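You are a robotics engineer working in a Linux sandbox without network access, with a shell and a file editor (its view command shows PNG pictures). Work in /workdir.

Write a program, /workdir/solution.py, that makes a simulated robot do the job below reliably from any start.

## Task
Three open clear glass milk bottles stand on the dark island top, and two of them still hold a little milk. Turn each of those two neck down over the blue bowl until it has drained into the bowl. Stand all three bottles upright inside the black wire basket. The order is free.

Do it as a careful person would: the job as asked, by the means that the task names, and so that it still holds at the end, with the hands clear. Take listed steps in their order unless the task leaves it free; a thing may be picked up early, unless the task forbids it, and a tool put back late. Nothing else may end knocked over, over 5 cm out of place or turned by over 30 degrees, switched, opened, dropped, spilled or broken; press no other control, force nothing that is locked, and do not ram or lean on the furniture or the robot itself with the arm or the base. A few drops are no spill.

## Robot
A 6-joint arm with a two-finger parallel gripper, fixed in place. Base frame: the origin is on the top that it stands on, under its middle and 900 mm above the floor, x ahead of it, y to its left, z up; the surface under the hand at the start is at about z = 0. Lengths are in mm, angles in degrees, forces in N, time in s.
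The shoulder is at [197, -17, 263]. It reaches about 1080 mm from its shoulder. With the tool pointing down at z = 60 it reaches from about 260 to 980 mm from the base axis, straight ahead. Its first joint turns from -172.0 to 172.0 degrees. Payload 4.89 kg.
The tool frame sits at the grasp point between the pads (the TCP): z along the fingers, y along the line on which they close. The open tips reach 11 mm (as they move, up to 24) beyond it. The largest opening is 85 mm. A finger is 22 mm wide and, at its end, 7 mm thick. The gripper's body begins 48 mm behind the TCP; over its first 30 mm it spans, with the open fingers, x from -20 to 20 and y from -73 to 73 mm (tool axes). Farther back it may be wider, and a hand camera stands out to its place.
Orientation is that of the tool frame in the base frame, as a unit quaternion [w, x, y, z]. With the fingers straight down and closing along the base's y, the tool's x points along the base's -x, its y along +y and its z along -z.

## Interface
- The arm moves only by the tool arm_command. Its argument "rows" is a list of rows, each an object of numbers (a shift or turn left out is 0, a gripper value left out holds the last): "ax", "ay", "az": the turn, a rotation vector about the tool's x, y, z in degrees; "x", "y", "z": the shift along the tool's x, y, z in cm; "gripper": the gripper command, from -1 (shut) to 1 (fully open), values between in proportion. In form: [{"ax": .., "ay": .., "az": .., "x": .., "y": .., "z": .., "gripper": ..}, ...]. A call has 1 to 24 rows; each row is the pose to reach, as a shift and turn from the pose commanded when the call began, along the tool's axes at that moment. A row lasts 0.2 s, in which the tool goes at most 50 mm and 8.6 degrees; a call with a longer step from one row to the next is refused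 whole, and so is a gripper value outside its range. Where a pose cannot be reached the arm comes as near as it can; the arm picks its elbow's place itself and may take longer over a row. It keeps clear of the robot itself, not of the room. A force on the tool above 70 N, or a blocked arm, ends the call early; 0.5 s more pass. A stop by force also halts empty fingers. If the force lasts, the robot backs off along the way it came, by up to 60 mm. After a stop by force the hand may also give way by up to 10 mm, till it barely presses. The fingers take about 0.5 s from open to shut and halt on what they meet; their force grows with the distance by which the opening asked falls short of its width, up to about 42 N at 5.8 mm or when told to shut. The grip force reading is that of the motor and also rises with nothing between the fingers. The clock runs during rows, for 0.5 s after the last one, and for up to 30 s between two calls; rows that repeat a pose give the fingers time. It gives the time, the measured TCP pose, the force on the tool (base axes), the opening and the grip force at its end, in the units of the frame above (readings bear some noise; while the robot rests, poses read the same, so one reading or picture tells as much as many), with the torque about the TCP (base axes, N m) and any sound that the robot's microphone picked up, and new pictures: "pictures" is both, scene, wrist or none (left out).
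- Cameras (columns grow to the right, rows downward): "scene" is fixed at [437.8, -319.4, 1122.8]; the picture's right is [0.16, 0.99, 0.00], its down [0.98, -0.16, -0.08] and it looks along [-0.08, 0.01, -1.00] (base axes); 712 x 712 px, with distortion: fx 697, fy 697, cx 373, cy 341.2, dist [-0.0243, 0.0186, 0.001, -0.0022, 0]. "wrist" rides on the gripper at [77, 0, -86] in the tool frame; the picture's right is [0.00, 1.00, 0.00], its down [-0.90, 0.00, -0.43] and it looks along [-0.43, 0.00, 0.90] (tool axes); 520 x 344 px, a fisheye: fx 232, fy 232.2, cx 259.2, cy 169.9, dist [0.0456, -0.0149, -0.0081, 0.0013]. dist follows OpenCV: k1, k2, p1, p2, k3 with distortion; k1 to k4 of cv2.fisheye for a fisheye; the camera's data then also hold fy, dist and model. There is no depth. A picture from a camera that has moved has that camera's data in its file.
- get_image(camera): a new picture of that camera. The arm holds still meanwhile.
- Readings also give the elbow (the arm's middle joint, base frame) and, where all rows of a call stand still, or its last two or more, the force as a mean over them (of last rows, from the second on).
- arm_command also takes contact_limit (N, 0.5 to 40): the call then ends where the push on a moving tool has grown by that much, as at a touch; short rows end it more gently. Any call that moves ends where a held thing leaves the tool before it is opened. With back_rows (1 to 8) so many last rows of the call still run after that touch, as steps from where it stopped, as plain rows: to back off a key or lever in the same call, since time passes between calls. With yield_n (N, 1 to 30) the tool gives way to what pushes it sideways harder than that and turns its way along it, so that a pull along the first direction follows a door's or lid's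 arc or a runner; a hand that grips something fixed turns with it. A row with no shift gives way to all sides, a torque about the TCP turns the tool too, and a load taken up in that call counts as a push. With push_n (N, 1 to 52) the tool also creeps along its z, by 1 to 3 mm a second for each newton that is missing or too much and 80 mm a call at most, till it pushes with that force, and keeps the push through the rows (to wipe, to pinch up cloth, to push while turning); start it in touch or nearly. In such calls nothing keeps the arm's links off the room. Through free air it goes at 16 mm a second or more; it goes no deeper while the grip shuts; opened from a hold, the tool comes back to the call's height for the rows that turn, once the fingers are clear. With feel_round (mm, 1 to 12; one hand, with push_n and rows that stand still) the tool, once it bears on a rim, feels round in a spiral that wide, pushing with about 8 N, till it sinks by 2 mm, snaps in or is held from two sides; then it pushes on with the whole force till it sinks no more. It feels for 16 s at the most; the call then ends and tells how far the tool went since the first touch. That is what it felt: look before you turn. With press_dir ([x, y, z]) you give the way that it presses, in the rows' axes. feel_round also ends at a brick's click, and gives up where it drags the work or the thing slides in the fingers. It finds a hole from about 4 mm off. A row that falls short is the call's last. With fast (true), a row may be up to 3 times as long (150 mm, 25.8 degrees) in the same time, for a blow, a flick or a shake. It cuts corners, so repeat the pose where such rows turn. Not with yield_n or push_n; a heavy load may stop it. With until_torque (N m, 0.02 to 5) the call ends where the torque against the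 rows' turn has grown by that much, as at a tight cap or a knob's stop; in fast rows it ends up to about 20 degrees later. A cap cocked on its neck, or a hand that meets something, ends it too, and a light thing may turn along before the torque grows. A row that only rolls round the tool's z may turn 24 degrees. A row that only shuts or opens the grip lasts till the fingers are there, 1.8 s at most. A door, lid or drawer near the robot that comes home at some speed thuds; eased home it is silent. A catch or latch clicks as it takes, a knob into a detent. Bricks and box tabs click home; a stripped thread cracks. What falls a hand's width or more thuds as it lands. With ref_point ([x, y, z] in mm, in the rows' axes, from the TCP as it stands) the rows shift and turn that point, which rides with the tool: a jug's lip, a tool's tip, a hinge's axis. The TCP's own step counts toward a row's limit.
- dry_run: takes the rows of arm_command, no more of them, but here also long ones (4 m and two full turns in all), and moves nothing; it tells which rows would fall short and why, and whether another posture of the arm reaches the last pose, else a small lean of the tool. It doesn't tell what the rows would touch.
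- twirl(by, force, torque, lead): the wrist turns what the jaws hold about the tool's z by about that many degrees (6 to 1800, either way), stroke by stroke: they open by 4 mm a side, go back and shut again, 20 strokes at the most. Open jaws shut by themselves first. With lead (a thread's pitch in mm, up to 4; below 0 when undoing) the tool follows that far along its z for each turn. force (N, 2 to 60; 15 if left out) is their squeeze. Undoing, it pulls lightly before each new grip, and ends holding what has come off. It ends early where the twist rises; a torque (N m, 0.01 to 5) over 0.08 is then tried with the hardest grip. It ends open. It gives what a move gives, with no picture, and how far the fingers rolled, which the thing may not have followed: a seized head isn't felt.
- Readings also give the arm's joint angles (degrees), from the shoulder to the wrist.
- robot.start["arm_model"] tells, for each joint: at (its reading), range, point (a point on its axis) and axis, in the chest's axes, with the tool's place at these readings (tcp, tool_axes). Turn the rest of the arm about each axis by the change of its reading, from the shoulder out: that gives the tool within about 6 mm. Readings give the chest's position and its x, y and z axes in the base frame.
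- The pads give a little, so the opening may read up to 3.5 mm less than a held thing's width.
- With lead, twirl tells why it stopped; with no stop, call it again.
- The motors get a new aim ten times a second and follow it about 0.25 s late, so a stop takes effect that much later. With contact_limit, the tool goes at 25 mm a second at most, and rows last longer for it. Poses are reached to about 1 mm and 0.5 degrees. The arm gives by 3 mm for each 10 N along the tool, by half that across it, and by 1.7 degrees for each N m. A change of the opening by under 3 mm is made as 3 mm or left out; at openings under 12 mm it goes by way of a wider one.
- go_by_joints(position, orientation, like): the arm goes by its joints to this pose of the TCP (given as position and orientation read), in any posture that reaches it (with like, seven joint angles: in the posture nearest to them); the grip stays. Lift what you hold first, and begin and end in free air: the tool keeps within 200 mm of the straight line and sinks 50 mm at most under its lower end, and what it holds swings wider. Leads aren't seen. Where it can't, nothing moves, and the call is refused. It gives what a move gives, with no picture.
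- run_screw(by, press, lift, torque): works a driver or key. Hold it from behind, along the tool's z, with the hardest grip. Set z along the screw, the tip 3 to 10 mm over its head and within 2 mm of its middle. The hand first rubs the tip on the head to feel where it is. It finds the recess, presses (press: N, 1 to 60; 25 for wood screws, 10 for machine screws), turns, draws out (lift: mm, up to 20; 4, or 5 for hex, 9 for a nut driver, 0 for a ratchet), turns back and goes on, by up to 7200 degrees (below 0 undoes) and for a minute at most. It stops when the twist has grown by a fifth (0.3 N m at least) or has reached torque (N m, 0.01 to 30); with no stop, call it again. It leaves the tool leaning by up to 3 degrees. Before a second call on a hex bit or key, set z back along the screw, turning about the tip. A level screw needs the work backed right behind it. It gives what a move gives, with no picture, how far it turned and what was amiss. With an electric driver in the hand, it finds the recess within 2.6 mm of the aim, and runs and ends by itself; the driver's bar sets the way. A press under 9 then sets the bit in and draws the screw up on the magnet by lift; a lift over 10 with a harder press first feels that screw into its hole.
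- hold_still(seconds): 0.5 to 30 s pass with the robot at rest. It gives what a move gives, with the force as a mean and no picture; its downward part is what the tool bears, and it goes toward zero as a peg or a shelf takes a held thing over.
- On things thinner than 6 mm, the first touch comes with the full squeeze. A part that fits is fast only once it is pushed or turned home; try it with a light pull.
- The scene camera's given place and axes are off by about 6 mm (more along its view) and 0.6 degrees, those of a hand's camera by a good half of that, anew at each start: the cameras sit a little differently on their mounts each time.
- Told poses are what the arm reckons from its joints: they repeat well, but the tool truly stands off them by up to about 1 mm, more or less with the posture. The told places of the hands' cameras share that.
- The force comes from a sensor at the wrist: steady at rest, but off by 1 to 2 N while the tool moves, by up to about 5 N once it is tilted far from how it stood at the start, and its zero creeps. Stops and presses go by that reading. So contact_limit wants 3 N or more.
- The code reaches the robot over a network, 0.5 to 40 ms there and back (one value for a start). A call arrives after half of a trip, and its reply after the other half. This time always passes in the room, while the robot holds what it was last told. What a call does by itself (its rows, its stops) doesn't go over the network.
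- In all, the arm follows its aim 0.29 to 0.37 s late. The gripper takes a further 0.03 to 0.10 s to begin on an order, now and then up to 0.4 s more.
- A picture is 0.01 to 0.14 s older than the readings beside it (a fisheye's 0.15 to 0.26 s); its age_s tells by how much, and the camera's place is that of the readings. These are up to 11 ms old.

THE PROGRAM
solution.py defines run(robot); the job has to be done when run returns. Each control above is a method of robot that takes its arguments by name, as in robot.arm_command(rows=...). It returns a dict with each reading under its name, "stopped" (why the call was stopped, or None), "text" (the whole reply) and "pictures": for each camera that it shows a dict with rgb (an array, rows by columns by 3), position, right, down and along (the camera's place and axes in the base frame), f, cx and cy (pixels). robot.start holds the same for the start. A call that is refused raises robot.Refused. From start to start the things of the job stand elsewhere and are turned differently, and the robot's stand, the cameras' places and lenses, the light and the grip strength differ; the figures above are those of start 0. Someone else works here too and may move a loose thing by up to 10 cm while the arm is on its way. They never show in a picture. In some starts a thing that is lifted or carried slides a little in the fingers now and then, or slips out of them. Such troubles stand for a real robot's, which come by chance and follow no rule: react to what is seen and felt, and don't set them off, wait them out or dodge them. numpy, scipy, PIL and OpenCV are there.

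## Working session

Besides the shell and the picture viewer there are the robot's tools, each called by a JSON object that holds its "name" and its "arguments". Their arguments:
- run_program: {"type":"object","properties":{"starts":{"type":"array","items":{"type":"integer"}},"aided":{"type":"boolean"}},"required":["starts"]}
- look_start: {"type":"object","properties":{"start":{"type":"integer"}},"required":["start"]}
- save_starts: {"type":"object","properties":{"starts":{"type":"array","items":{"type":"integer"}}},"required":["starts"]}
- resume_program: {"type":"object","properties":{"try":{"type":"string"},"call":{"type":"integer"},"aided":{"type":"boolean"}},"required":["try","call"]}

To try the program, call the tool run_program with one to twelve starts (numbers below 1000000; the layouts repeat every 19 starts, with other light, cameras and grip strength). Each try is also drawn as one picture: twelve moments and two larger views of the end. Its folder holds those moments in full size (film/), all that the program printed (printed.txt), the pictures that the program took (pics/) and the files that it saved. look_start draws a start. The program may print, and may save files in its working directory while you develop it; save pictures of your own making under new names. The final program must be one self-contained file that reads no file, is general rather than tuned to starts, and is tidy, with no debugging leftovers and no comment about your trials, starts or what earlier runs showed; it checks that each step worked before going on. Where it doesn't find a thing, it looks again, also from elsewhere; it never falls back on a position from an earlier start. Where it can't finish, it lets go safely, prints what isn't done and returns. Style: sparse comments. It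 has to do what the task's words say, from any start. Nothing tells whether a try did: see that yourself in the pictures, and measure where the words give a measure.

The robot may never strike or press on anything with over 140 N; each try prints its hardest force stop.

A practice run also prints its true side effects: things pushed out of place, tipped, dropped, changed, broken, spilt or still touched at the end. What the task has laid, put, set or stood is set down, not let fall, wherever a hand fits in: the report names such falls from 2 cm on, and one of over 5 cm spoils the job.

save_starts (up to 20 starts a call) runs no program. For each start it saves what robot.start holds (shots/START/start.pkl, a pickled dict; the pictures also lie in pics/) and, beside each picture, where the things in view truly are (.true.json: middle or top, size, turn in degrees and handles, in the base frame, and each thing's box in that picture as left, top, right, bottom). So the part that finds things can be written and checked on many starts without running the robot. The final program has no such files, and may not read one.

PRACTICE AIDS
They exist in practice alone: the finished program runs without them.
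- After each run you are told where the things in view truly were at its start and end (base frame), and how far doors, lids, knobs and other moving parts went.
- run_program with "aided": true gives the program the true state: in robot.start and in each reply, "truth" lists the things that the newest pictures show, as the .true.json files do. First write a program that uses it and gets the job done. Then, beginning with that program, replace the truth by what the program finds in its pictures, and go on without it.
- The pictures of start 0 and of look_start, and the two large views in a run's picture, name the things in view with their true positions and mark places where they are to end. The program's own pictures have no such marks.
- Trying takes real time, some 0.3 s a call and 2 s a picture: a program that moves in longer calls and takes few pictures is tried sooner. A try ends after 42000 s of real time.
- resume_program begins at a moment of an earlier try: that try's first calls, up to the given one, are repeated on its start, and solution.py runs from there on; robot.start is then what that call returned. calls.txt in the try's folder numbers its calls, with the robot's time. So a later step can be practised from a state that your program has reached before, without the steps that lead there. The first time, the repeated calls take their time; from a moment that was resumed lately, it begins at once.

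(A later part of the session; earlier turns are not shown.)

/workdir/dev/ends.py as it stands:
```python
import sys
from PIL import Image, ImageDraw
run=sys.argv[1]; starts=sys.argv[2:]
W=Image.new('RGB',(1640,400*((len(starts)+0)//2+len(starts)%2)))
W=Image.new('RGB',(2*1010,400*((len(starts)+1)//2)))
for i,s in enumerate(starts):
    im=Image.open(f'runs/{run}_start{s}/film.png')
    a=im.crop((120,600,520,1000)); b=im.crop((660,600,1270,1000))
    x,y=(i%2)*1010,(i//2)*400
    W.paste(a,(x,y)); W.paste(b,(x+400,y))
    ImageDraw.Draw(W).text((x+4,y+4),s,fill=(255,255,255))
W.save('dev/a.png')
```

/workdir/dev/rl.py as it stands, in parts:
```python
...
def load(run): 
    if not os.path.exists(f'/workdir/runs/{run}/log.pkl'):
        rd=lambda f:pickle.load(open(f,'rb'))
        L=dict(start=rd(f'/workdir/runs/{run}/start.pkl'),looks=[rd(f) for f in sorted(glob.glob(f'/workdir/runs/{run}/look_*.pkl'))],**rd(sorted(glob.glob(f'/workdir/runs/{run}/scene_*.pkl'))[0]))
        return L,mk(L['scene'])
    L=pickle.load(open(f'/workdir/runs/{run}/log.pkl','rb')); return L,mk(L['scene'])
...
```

View /workdir/dev/a.png

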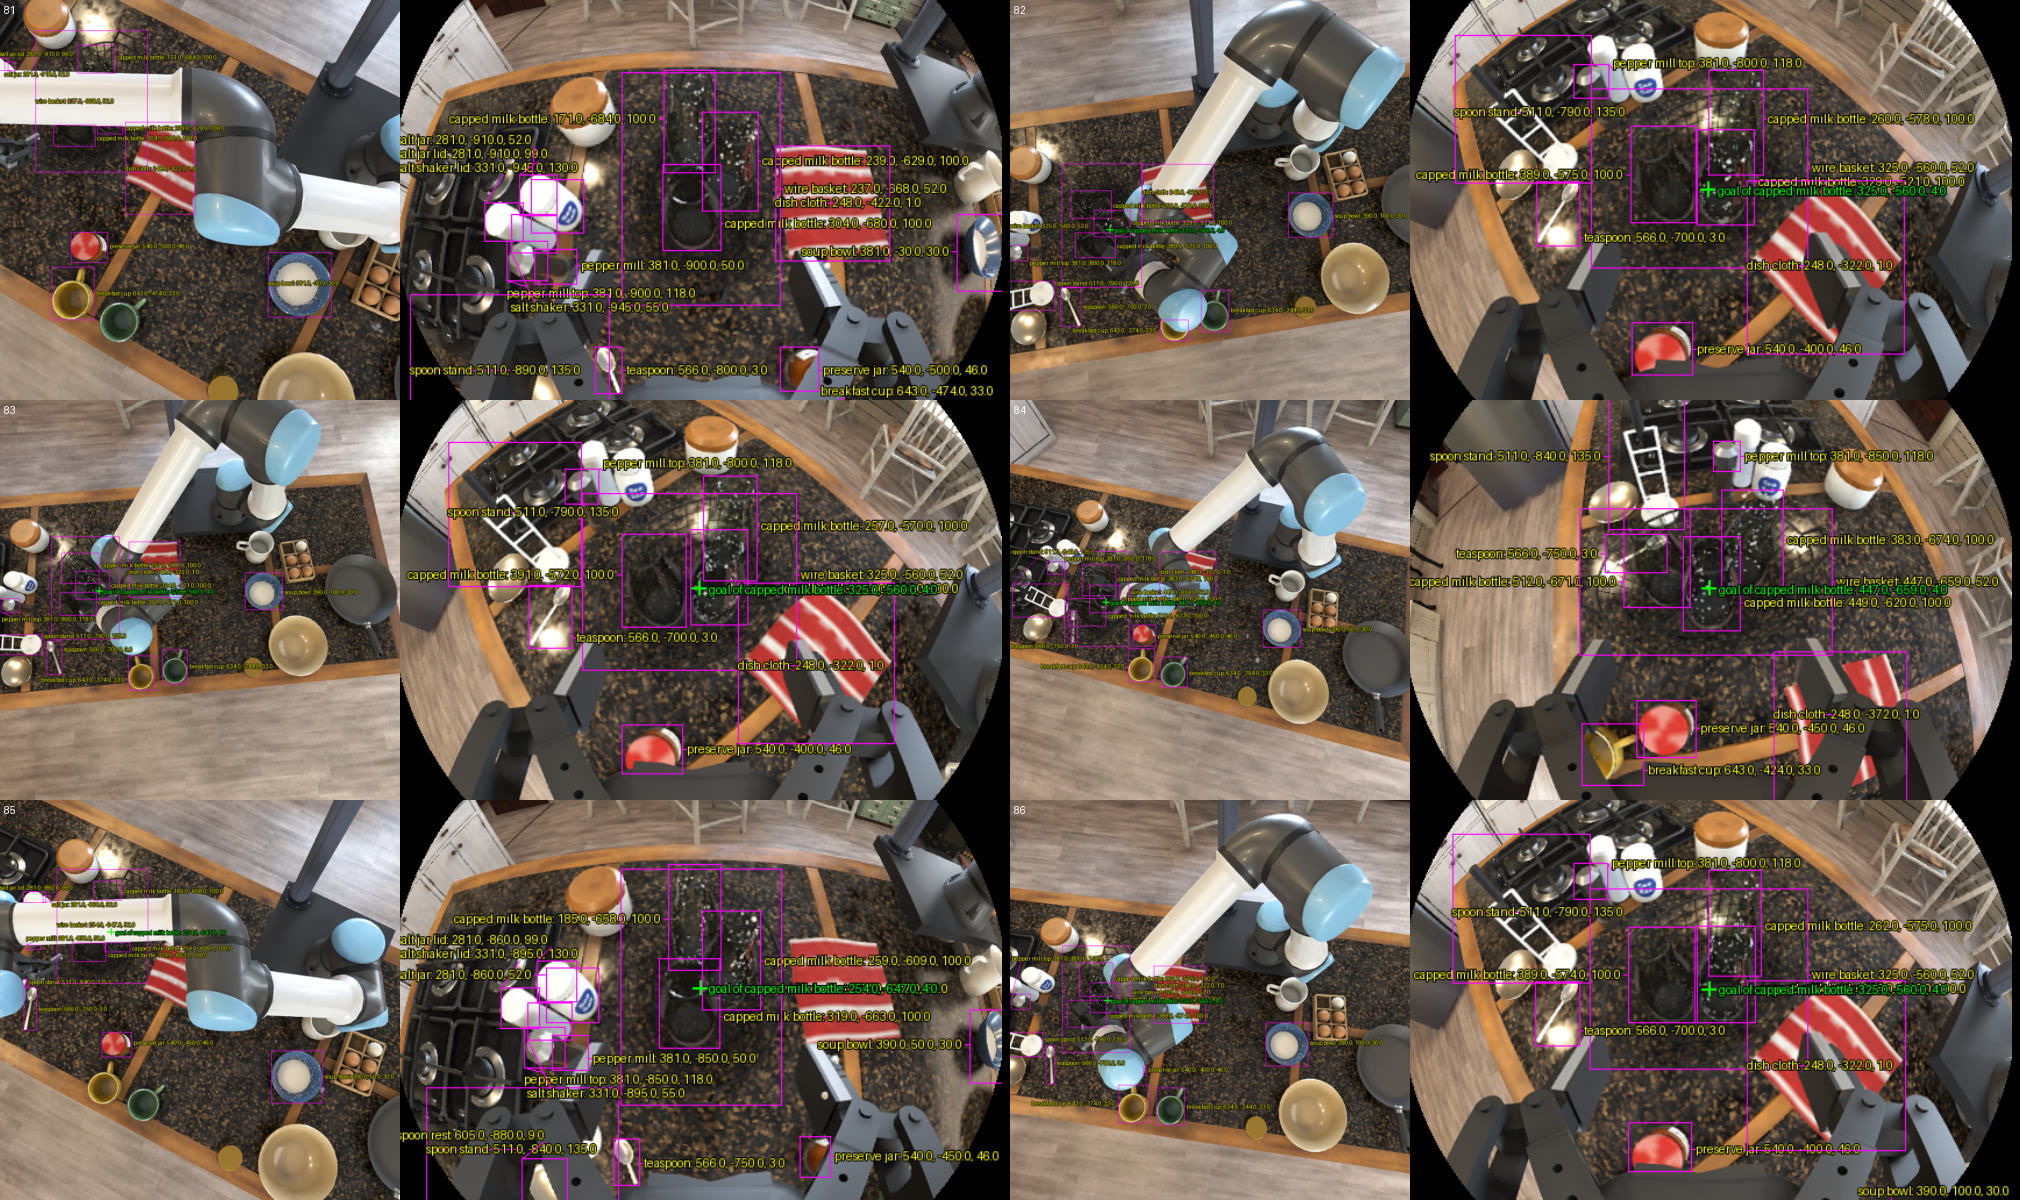

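```bash
cd /workdir; cat runs/026_start86/pics/002_wrist.json | head -c 600; echo; python3 - <<'E'
import glob,json,numpy as np
for d in sorted(glob.glob('runs/02[56]_start*')):
    fs=sorted(glob.glob(d+'/pics/*_wrist.json')); J=[json.load(open(f)) for f in fs]
    P=np.array([j['position'] for j in J]); A=np.array([j['along'] for j in J]); n=[int(f.split('/')[-1][:3]) for f in fs]
    out=[]
    for i in range(1,len(P)-3):
        s=P[i+1]-P[i],P[i+2]-P[i+1]
        if all(np.abs(x-(0,0,50)).max()<4 for x in s):
            kept=np.abs(P[i+3]-P[i+2]).max()<4
            out.append(('N' if P[i+2][2]>490 else 'B')+('' if kept else '(put back)')+f'@{n[i]}')
    # grasp looks (low) that are not followed by a lift
    print(d[-7:],len(P),out)
E
python3 dev/ends.py 022 65 66 68 69 71 72
```

```text
{"position": [234.8, 303.0, 448.9], "right": [-0.8649, 0.502, 0.003], "down": [0.502, 0.8649, -0.0007], "along": [-0.0029, 0.001, -1.0], "f": 232.0, "cx": 259.2, "cy": 169.9, "fy": 232.2, "dist": [0.0456, -0.0149, -0.0081, 0.0013], "model": "fisheye", "age_s": 0.212}
start73 71 ['N@56', 'B@85', 'N@125', 'B(put back)@152', 'B(put back)@173', 'B@194', 'N@232']
start74 67 ['N@62', 'B@91', 'N@131', 'N@157', 'B@183', 'N@221']
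start75 73 ['N@48', 'B@81', 'N@179', 'B@206', 'N@245']
start76 58 ['N@47', 'B@79', 'N@120', 'B@147', 'N@186']
start77 66 ['N@48', 'B(put back)@96', 'B@119', 'N@156', 'B@182', 'N@218']
start78 60 ['N@46', 'B@78', 'N@116', 'B@144', 'N@192']
start79 58 ['N@48', 'B@80', 'N@119', 'B@147', 'N@182']
start80 65 ['N@47', 'B@79', 'N@118', 'N@144', 'B@170', 'N@206']
start81 62 ['N@65', 'B@94', 'N@132', 'B@159', 'N@207']
start82 59 ['N@46', 'B@78', 'N@117', 'B@145', 'N@181']
start83 62 ['N@47', 'B@79', 'N@132', 'B@159', 'N@196']
start84 59 ['N@46', 'B@79', 'N@117', 'B@144', 'N@181']
start85 60 ['N@47', 'B@79', 'N@131', 'B@158', 'N@194']
start86 59 ['N@46', 'B@78', 'N@118', 'B@144', 'N@183']
```

View /workdir/dev/a.png

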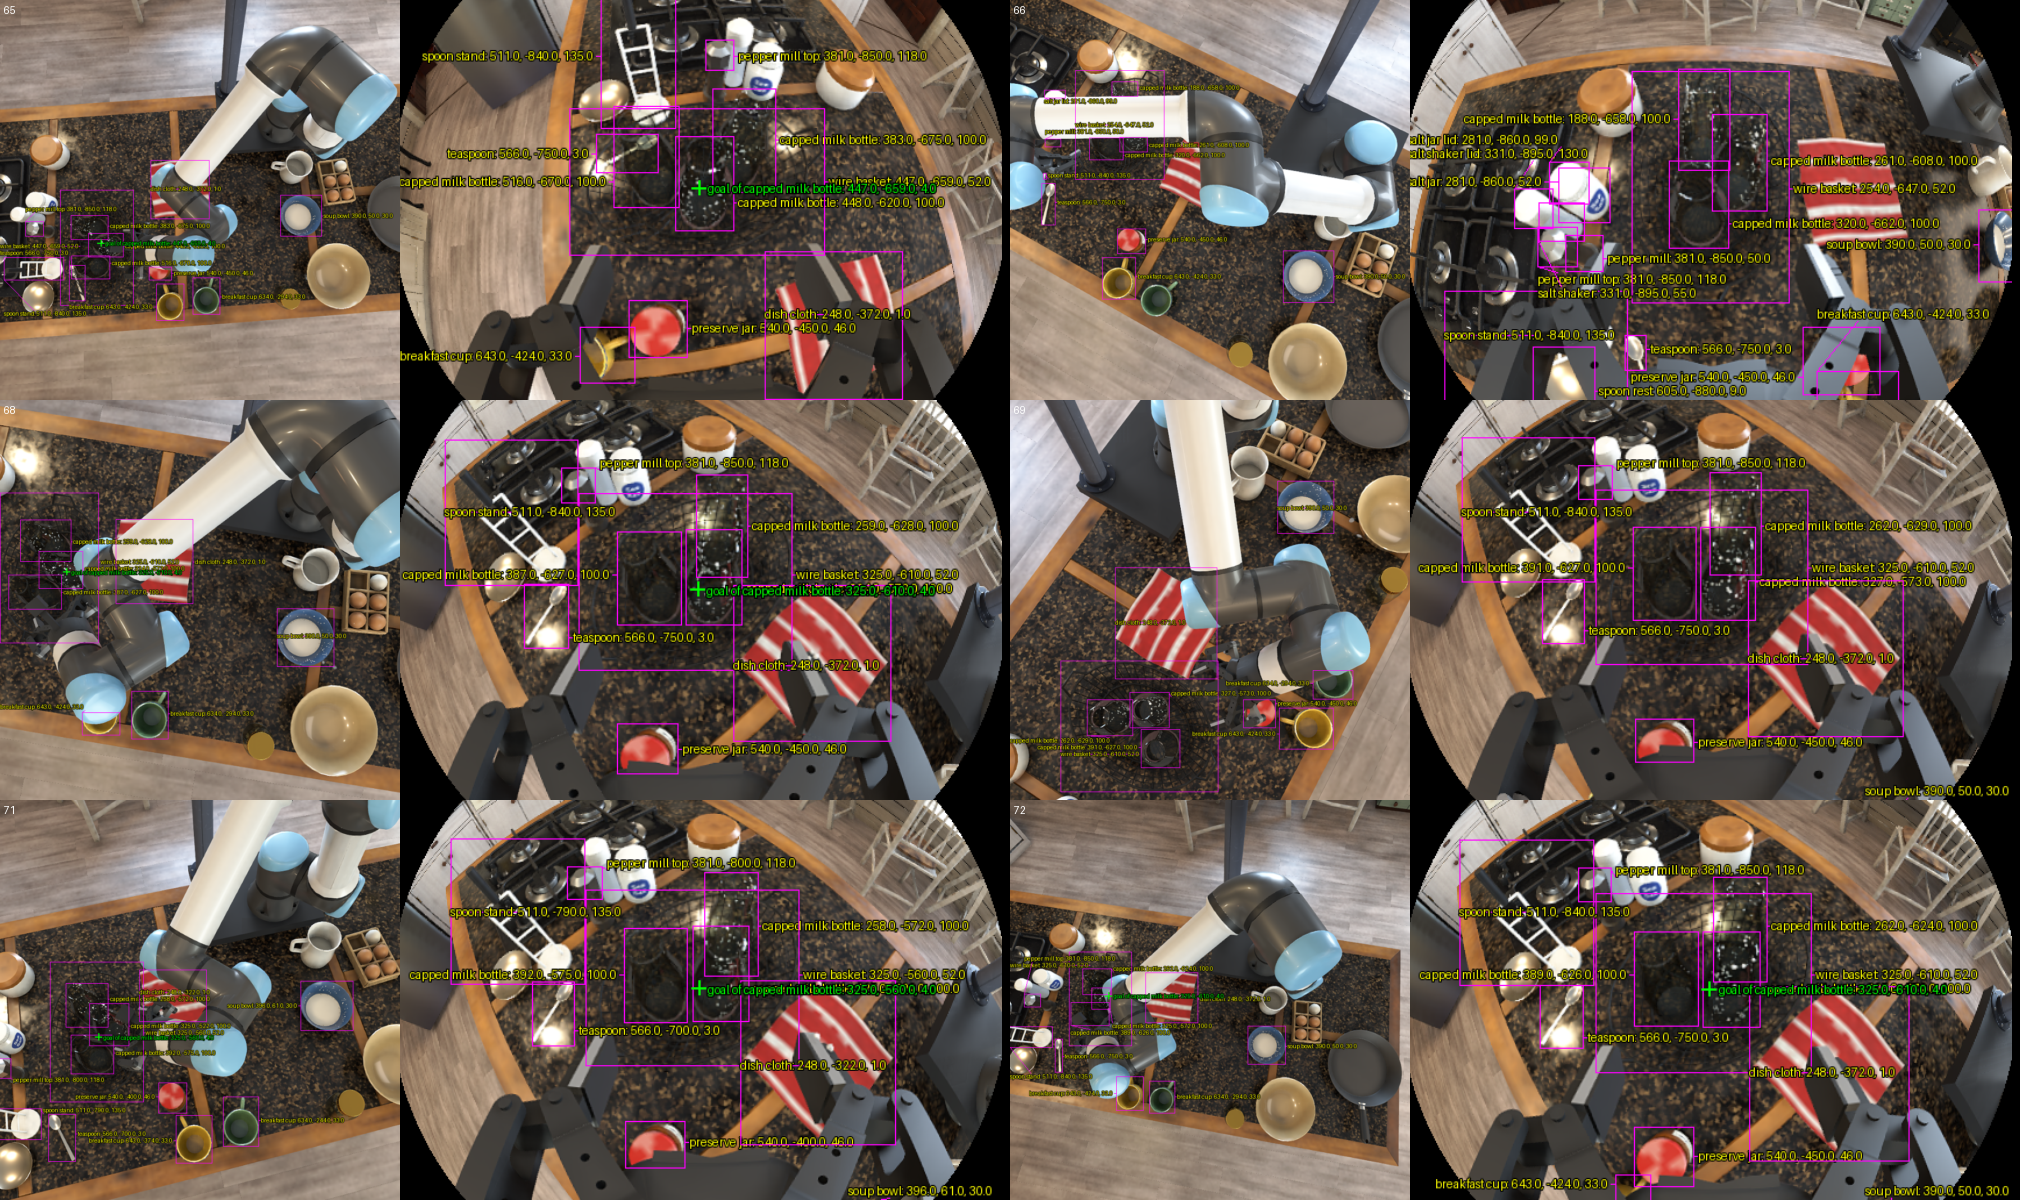

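```bash
cd /workdir; python3 - <<'E'
import glob,json,numpy as np
for d in sorted(glob.glob('runs/02[56]_start*')):
    fs=sorted(glob.glob(d+'/pics/*_wrist.json')); P=np.array([json.load(open(f))['position'] for f in fs]); n=[int(f.split('/')[-1][:3]) for f in fs]
    print(d[-7:],' '.join(f'{k}:{p[2]:.0f}' for k,p in list(zip(n,P))[13:-4]))
E
```

```text
start73 37:434 42:434 44:434 49:338 53:288 56:420 59:471 61:520 62:520 64:522 67:418 77:341 82:193 85:324 87:375 90:425 91:425 95:267 97:147 107:424 118:337 122:288 125:420 127:470 129:521 131:521 133:519 135:418 145:340 149:193 152:324 155:376 157:425 166:341 170:193 173:325 176:374 178:425 187:341 191:194 194:324 196:375 199:425 200:425 204:266 206:148 214:425 226:338 229:288 232:419 234:471 236:520 237:520 239:521
start74 40:336 44:288 54:337 58:288 62:420 64:470 67:520 68:520 70:521 73:418 83:341 88:193 91:325 93:375 96:425 97:425 101:274 103:160 113:425 124:337 128:288 131:420 133:470 136:520 137:520 139:520 141:419 151:336 154:288 157:421 159:470 162:521 163:521 164:521 175:341 180:193 183:325 185:375 187:425 188:425 192:276 194:159 203:424 215:338 218:288 221:420 223:470 225:520 226:520 228:519
start75 40:341 44:289 48:420 50:471 53:520 54:520 58:521 61:419 72:342 77:194 81:325 83:375 85:425 86:425 90:267 92:148 101:425 113:337 116:289 119:420 122:470 128:337 133:434 135:434 137:436 139:435 143:436 145:435 147:435 150:434 162:425 173:338 176:288 179:420 181:470 184:521 185:521 187:520 189:419 198:340 203:193 206:325 208:375 210:425 211:425 214:266 216:149 224:425 234:337 239:338 242:288 245:420 247:470 249:520 250:520 253:519
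start76 39:338 43:289 47:420 50:470 52:521 53:521 55:522 59:418 70:340 75:194 79:325 81:375 83:425 84:425 89:267 91:149 101:425 114:337 117:288 120:420 123:470 125:520 126:520 128:521 130:418 140:341 144:193 147:325 150:375 152:425 153:425 157:266 159:149 168:424 180:337 183:288 186:420 188:470 191:521 192:521 194:520
start77 40:340 44:288 48:420 50:471 53:520 54:520 56:519 60:418 71:342 76:193 88:342 93:193 96:325 98:375 101:425 111:341 115:193 119:324 121:375 123:425 124:425 127:266 129:149 138:426 149:338 152:288 156:420 158:470 160:520 161:520 163:520 165:418 174:341 179:194 182:325 184:375 186:425 187:425 190:267 192:148 201:425 212:338 215:288 218:420 220:471 222:520 223:520 225:521 227:419
start78 38:337 42:288 46:420 49:470 51:520 52:520 55:521 58:418 69:339 74:193 78:325 80:375 82:425 83:425 87:267 89:148 98:425 110:338 113:288 116:420 119:471 121:521 122:521 124:519 126:418 136:341 140:194 144:324 146:375 148:424 149:424 152:265 154:148 163:425 174:338 177:288 186:337 189:288 192:420 194:470 196:520 198:520 200:519
start79 40:337 44:288 48:420 51:471 53:520 54:520 56:521 60:418 71:340 76:193 80:324 82:375 84:426 85:426 89:278 91:152 101:425 113:338 116:288 119:420 122:470 124:520 125:520 127:520 129:418 139:342 143:193 147:325 149:375 151:425 152:425 155:266 157:148 165:425 176:337 179:288 182:420 185:470 187:520 188:520 190:520
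start80 39:338 43:288 47:420 50:470 52:520 53:520 55:521 59:419 70:341 75:194 79:325 81:375 83:425 84:425 88:267 90:148 100:425 112:337 115:288 118:420 121:471 123:520 124:520 126:520 128:419 138:336 141:288 144:420 147:470 149:520 150:520 151:520 162:341 167:194 170:325 172:375 174:424 175:424 178:267 180:148 189:425 200:338 203:288 206:420 208:471 210:520 211:520 213:522
start81 41:338 46:434 49:434 52:435 54:433 65:420 68:470 70:521 71:521 73:519 76:418 86:342 91:193 94:324 96:374 99:425 100:425 103:267 105:148 114:425 125:337 129:289 132:420 134:470 137:521 138:521 140:523 142:418 152:341 156:194 159:324 162:374 164:425 165:426 168:268 170:148 178:425 189:337 192:288 201:337 204:288 207:420 209:471 211:520 212:520
start82 38:335 42:289 46:420 49:471 51:520 52:520 54:520 58:419 69:341 74:193 78:325 80:376 82:425 83:425 87:266 89:149 99:426 111:338 114:288 117:420 120:470 122:520 123:520 125:522 127:419 137:341 141:194 145:324 147:375 149:425 150:425 153:267 155:148 164:425 175:338 178:289 181:420 184:471 186:521 187:521 189:521 191:419
start83 39:339 43:288 47:420 49:470 52:520 53:520 55:520 59:418 70:341 75:193 79:325 81:374 83:426 84:426 88:267 90:148 100:425 112:337 116:435 119:434 121:436 123:434 132:420 134:471 137:520 138:520 140:521 142:419 151:341 156:193 159:324 161:375 164:425 165:425 168:267 170:149 179:426 190:338 193:289 196:420 198:471 201:520 202:520 204:522 206:418
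start84 38:334 42:288 46:420 48:470 51:520 52:520 56:519 59:419 70:342 75:193 79:324 81:375 83:425 84:425 88:268 90:148 99:424 111:337 114:289 117:420 120:470 122:521 123:521 125:522 127:419 137:341 141:193 144:325 147:375 149:425 150:425 153:268 155:147 164:425 175:338 178:288 181:420 183:470 186:520 187:520 189:520 191:418
start85 39:336 43:289 47:420 50:470 52:521 53:521 55:518 59:419 70:339 75:193 79:325 81:374 83:425 84:425 88:266 90:149 99:425 111:338 115:435 117:434 120:435 122:434 131:420 133:471 136:520 137:520 139:521 141:419 150:341 155:193 158:324 161:376 163:425 164:425 167:266 169:149 177:425 188:338 191:288 194:420 196:470 199:521 200:521
start86 38:336 42:289 46:420 49:471 51:520 52:520 54:521 58:418 69:340 74:193 78:325 80:375 82:426 83:426 87:268 89:149 99:425 111:338 114:288 118:420 120:470 122:521 123:521 125:521 127:418 137:342 141:194 144:325 147:375 149:425 150:425 154:266 156:148 164:425 176:337 179:288 183:421 185:470 187:520 188:520 190:520 192:419
```

```bash
cd /workdir; python3 - <<'E'
from PIL import Image, ImageDraw
import numpy as np
ks=[116,119,122,128,133,139,145,162,173]
W=Image.new('RGB',(3*650,3*430))
for i,k in enumerate(ks):
    a=np.asarray(Image.open(f'runs/025_start75/pics/{k:03}_wrist.png').convert('RGB'))/255
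    im=Image.fromarray(np.uint8(a**.7*255)).resize((650,430),Image.LANCZOS); ImageDraw.Draw(im).text((6,6),str(k),fill=(255,255,0))
    W.paste(im,((i%3)*650,(i//3)*430))
W.save('dev/a.png')
E
sed -n 100,160p runs/025_start75/calls.txt | tr '\n' ';' | sed 's/ s arm_command//g'; ls runs/025_start75/film; cat runs/025_start75/printed.txt
```

```text
100 293.3;101 295.1;102 297.2;103 298.1;104 299.6;105 301.4;106 305.0;107 305.9;108 309.2;109 310.1;110 314.0;111 314.9;112 319.2;113 320.1;114 350.1;115 354.6;116 355.5;117 359.5;118 360.4;119 364.5;120 365.4;121 369.5;122 370.4;123 384.8;124 389.2;125 391.3;126 396.2;127 401.1;128 403.1;129 408.4;130 413.3;131 418.2;132 419.1;133 423.6;134 428.9;135 434.0;136 437.4;137 438.4;138 441.7;139 443.6;140 446.6;141 448.7;142 449.6;143 451.8;144 454.9;145 455.8;146 458.2;147 461.1;148 462.0;149 464.5;150 465.4;151 467.9;152 468.8;153 470.5;154 475.3;155 476.1;156 483.8;157 484.7;158 492.4;159 495.5;160 496.8;00_0s.png
01_41s.png
02_65s.png
03_117s.png
04_166s.png
05_207s.png
06_258s.png
07_350s.png
08_465s.png
09_558s.png
10_622s.png
11_699s.png
```

View /workdir/dev/a.png

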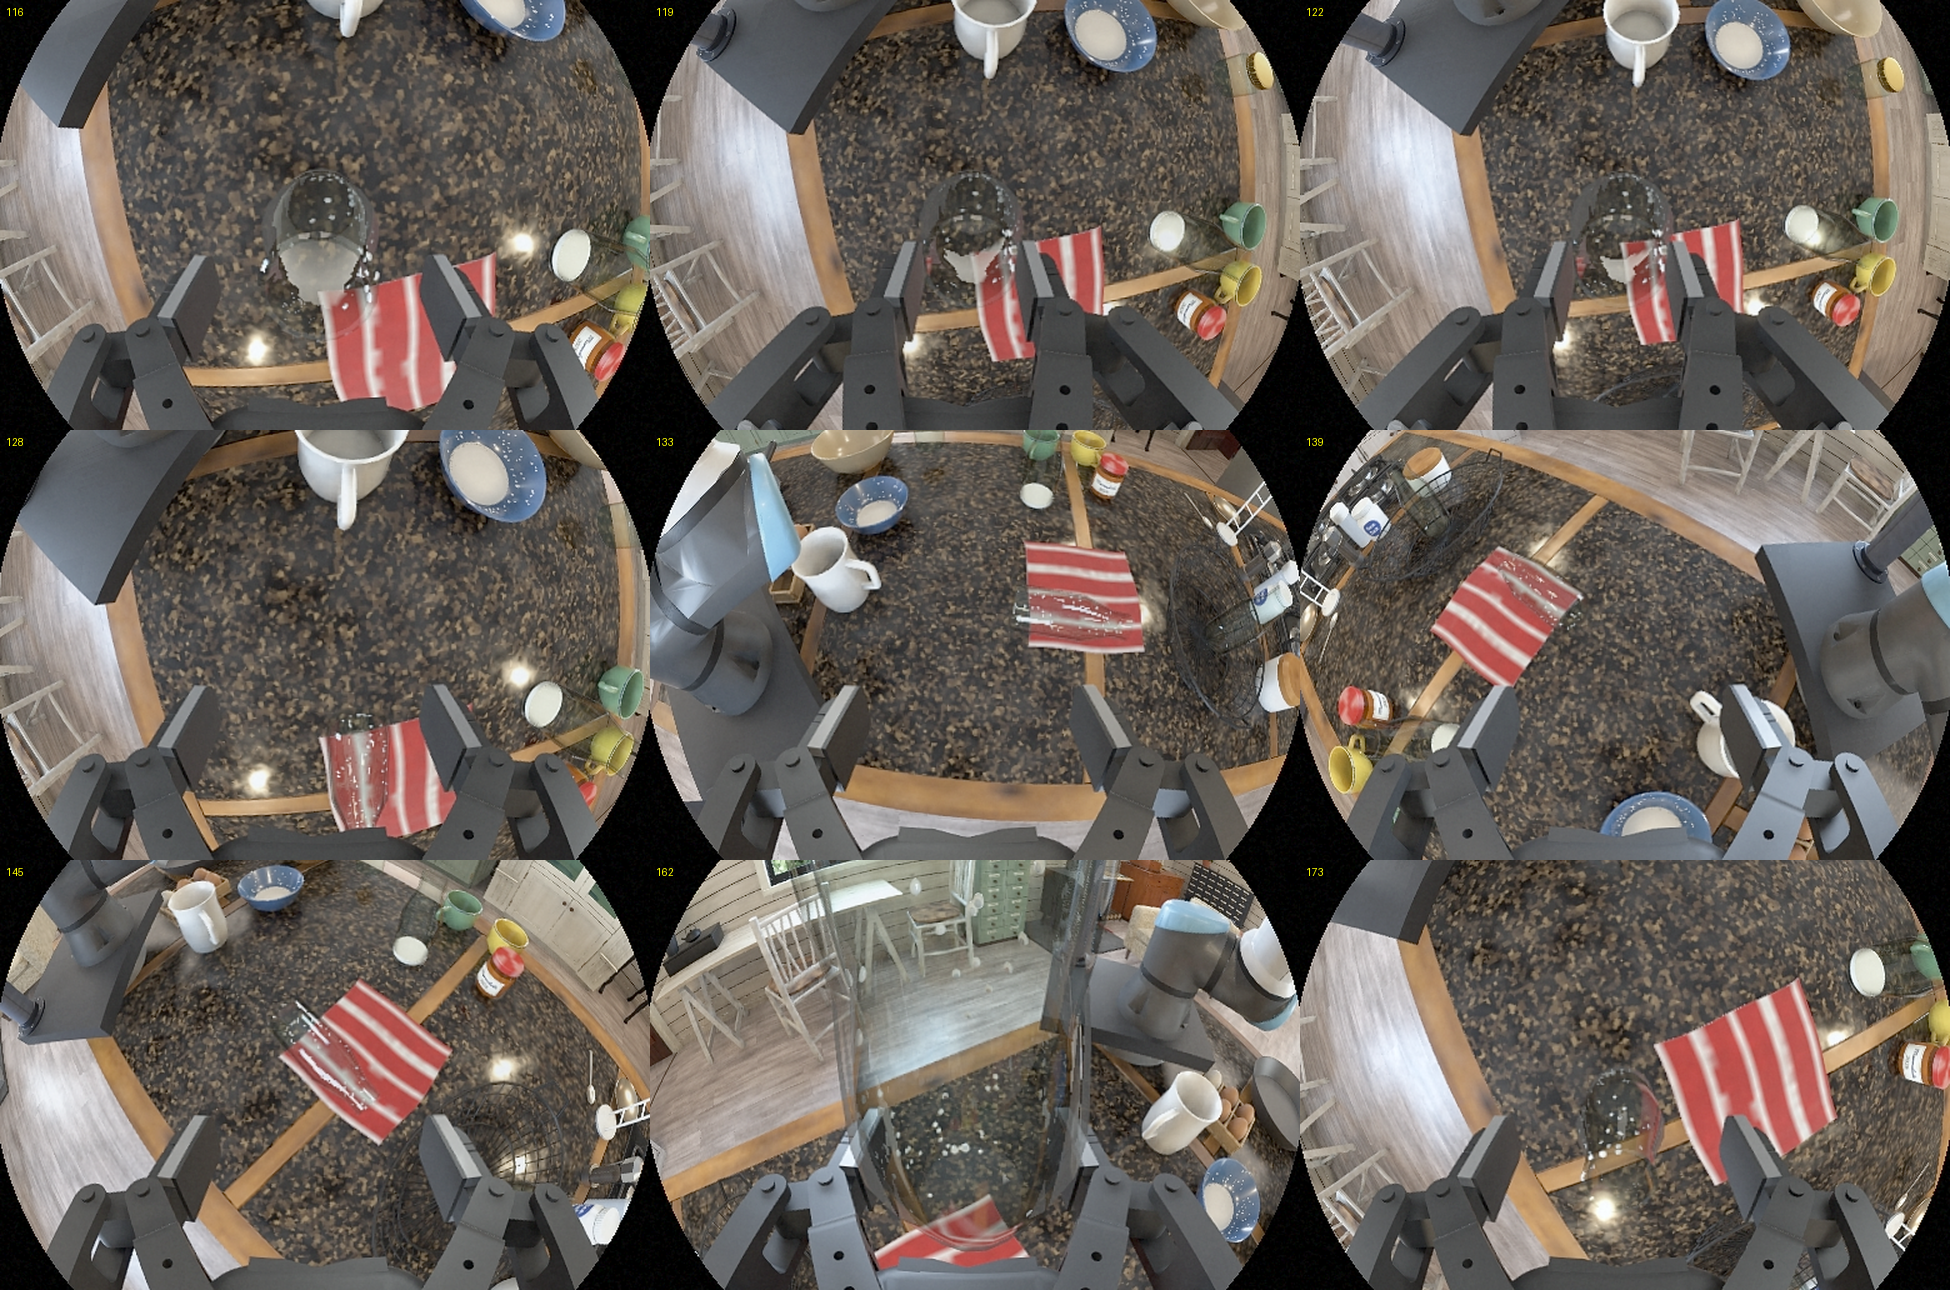

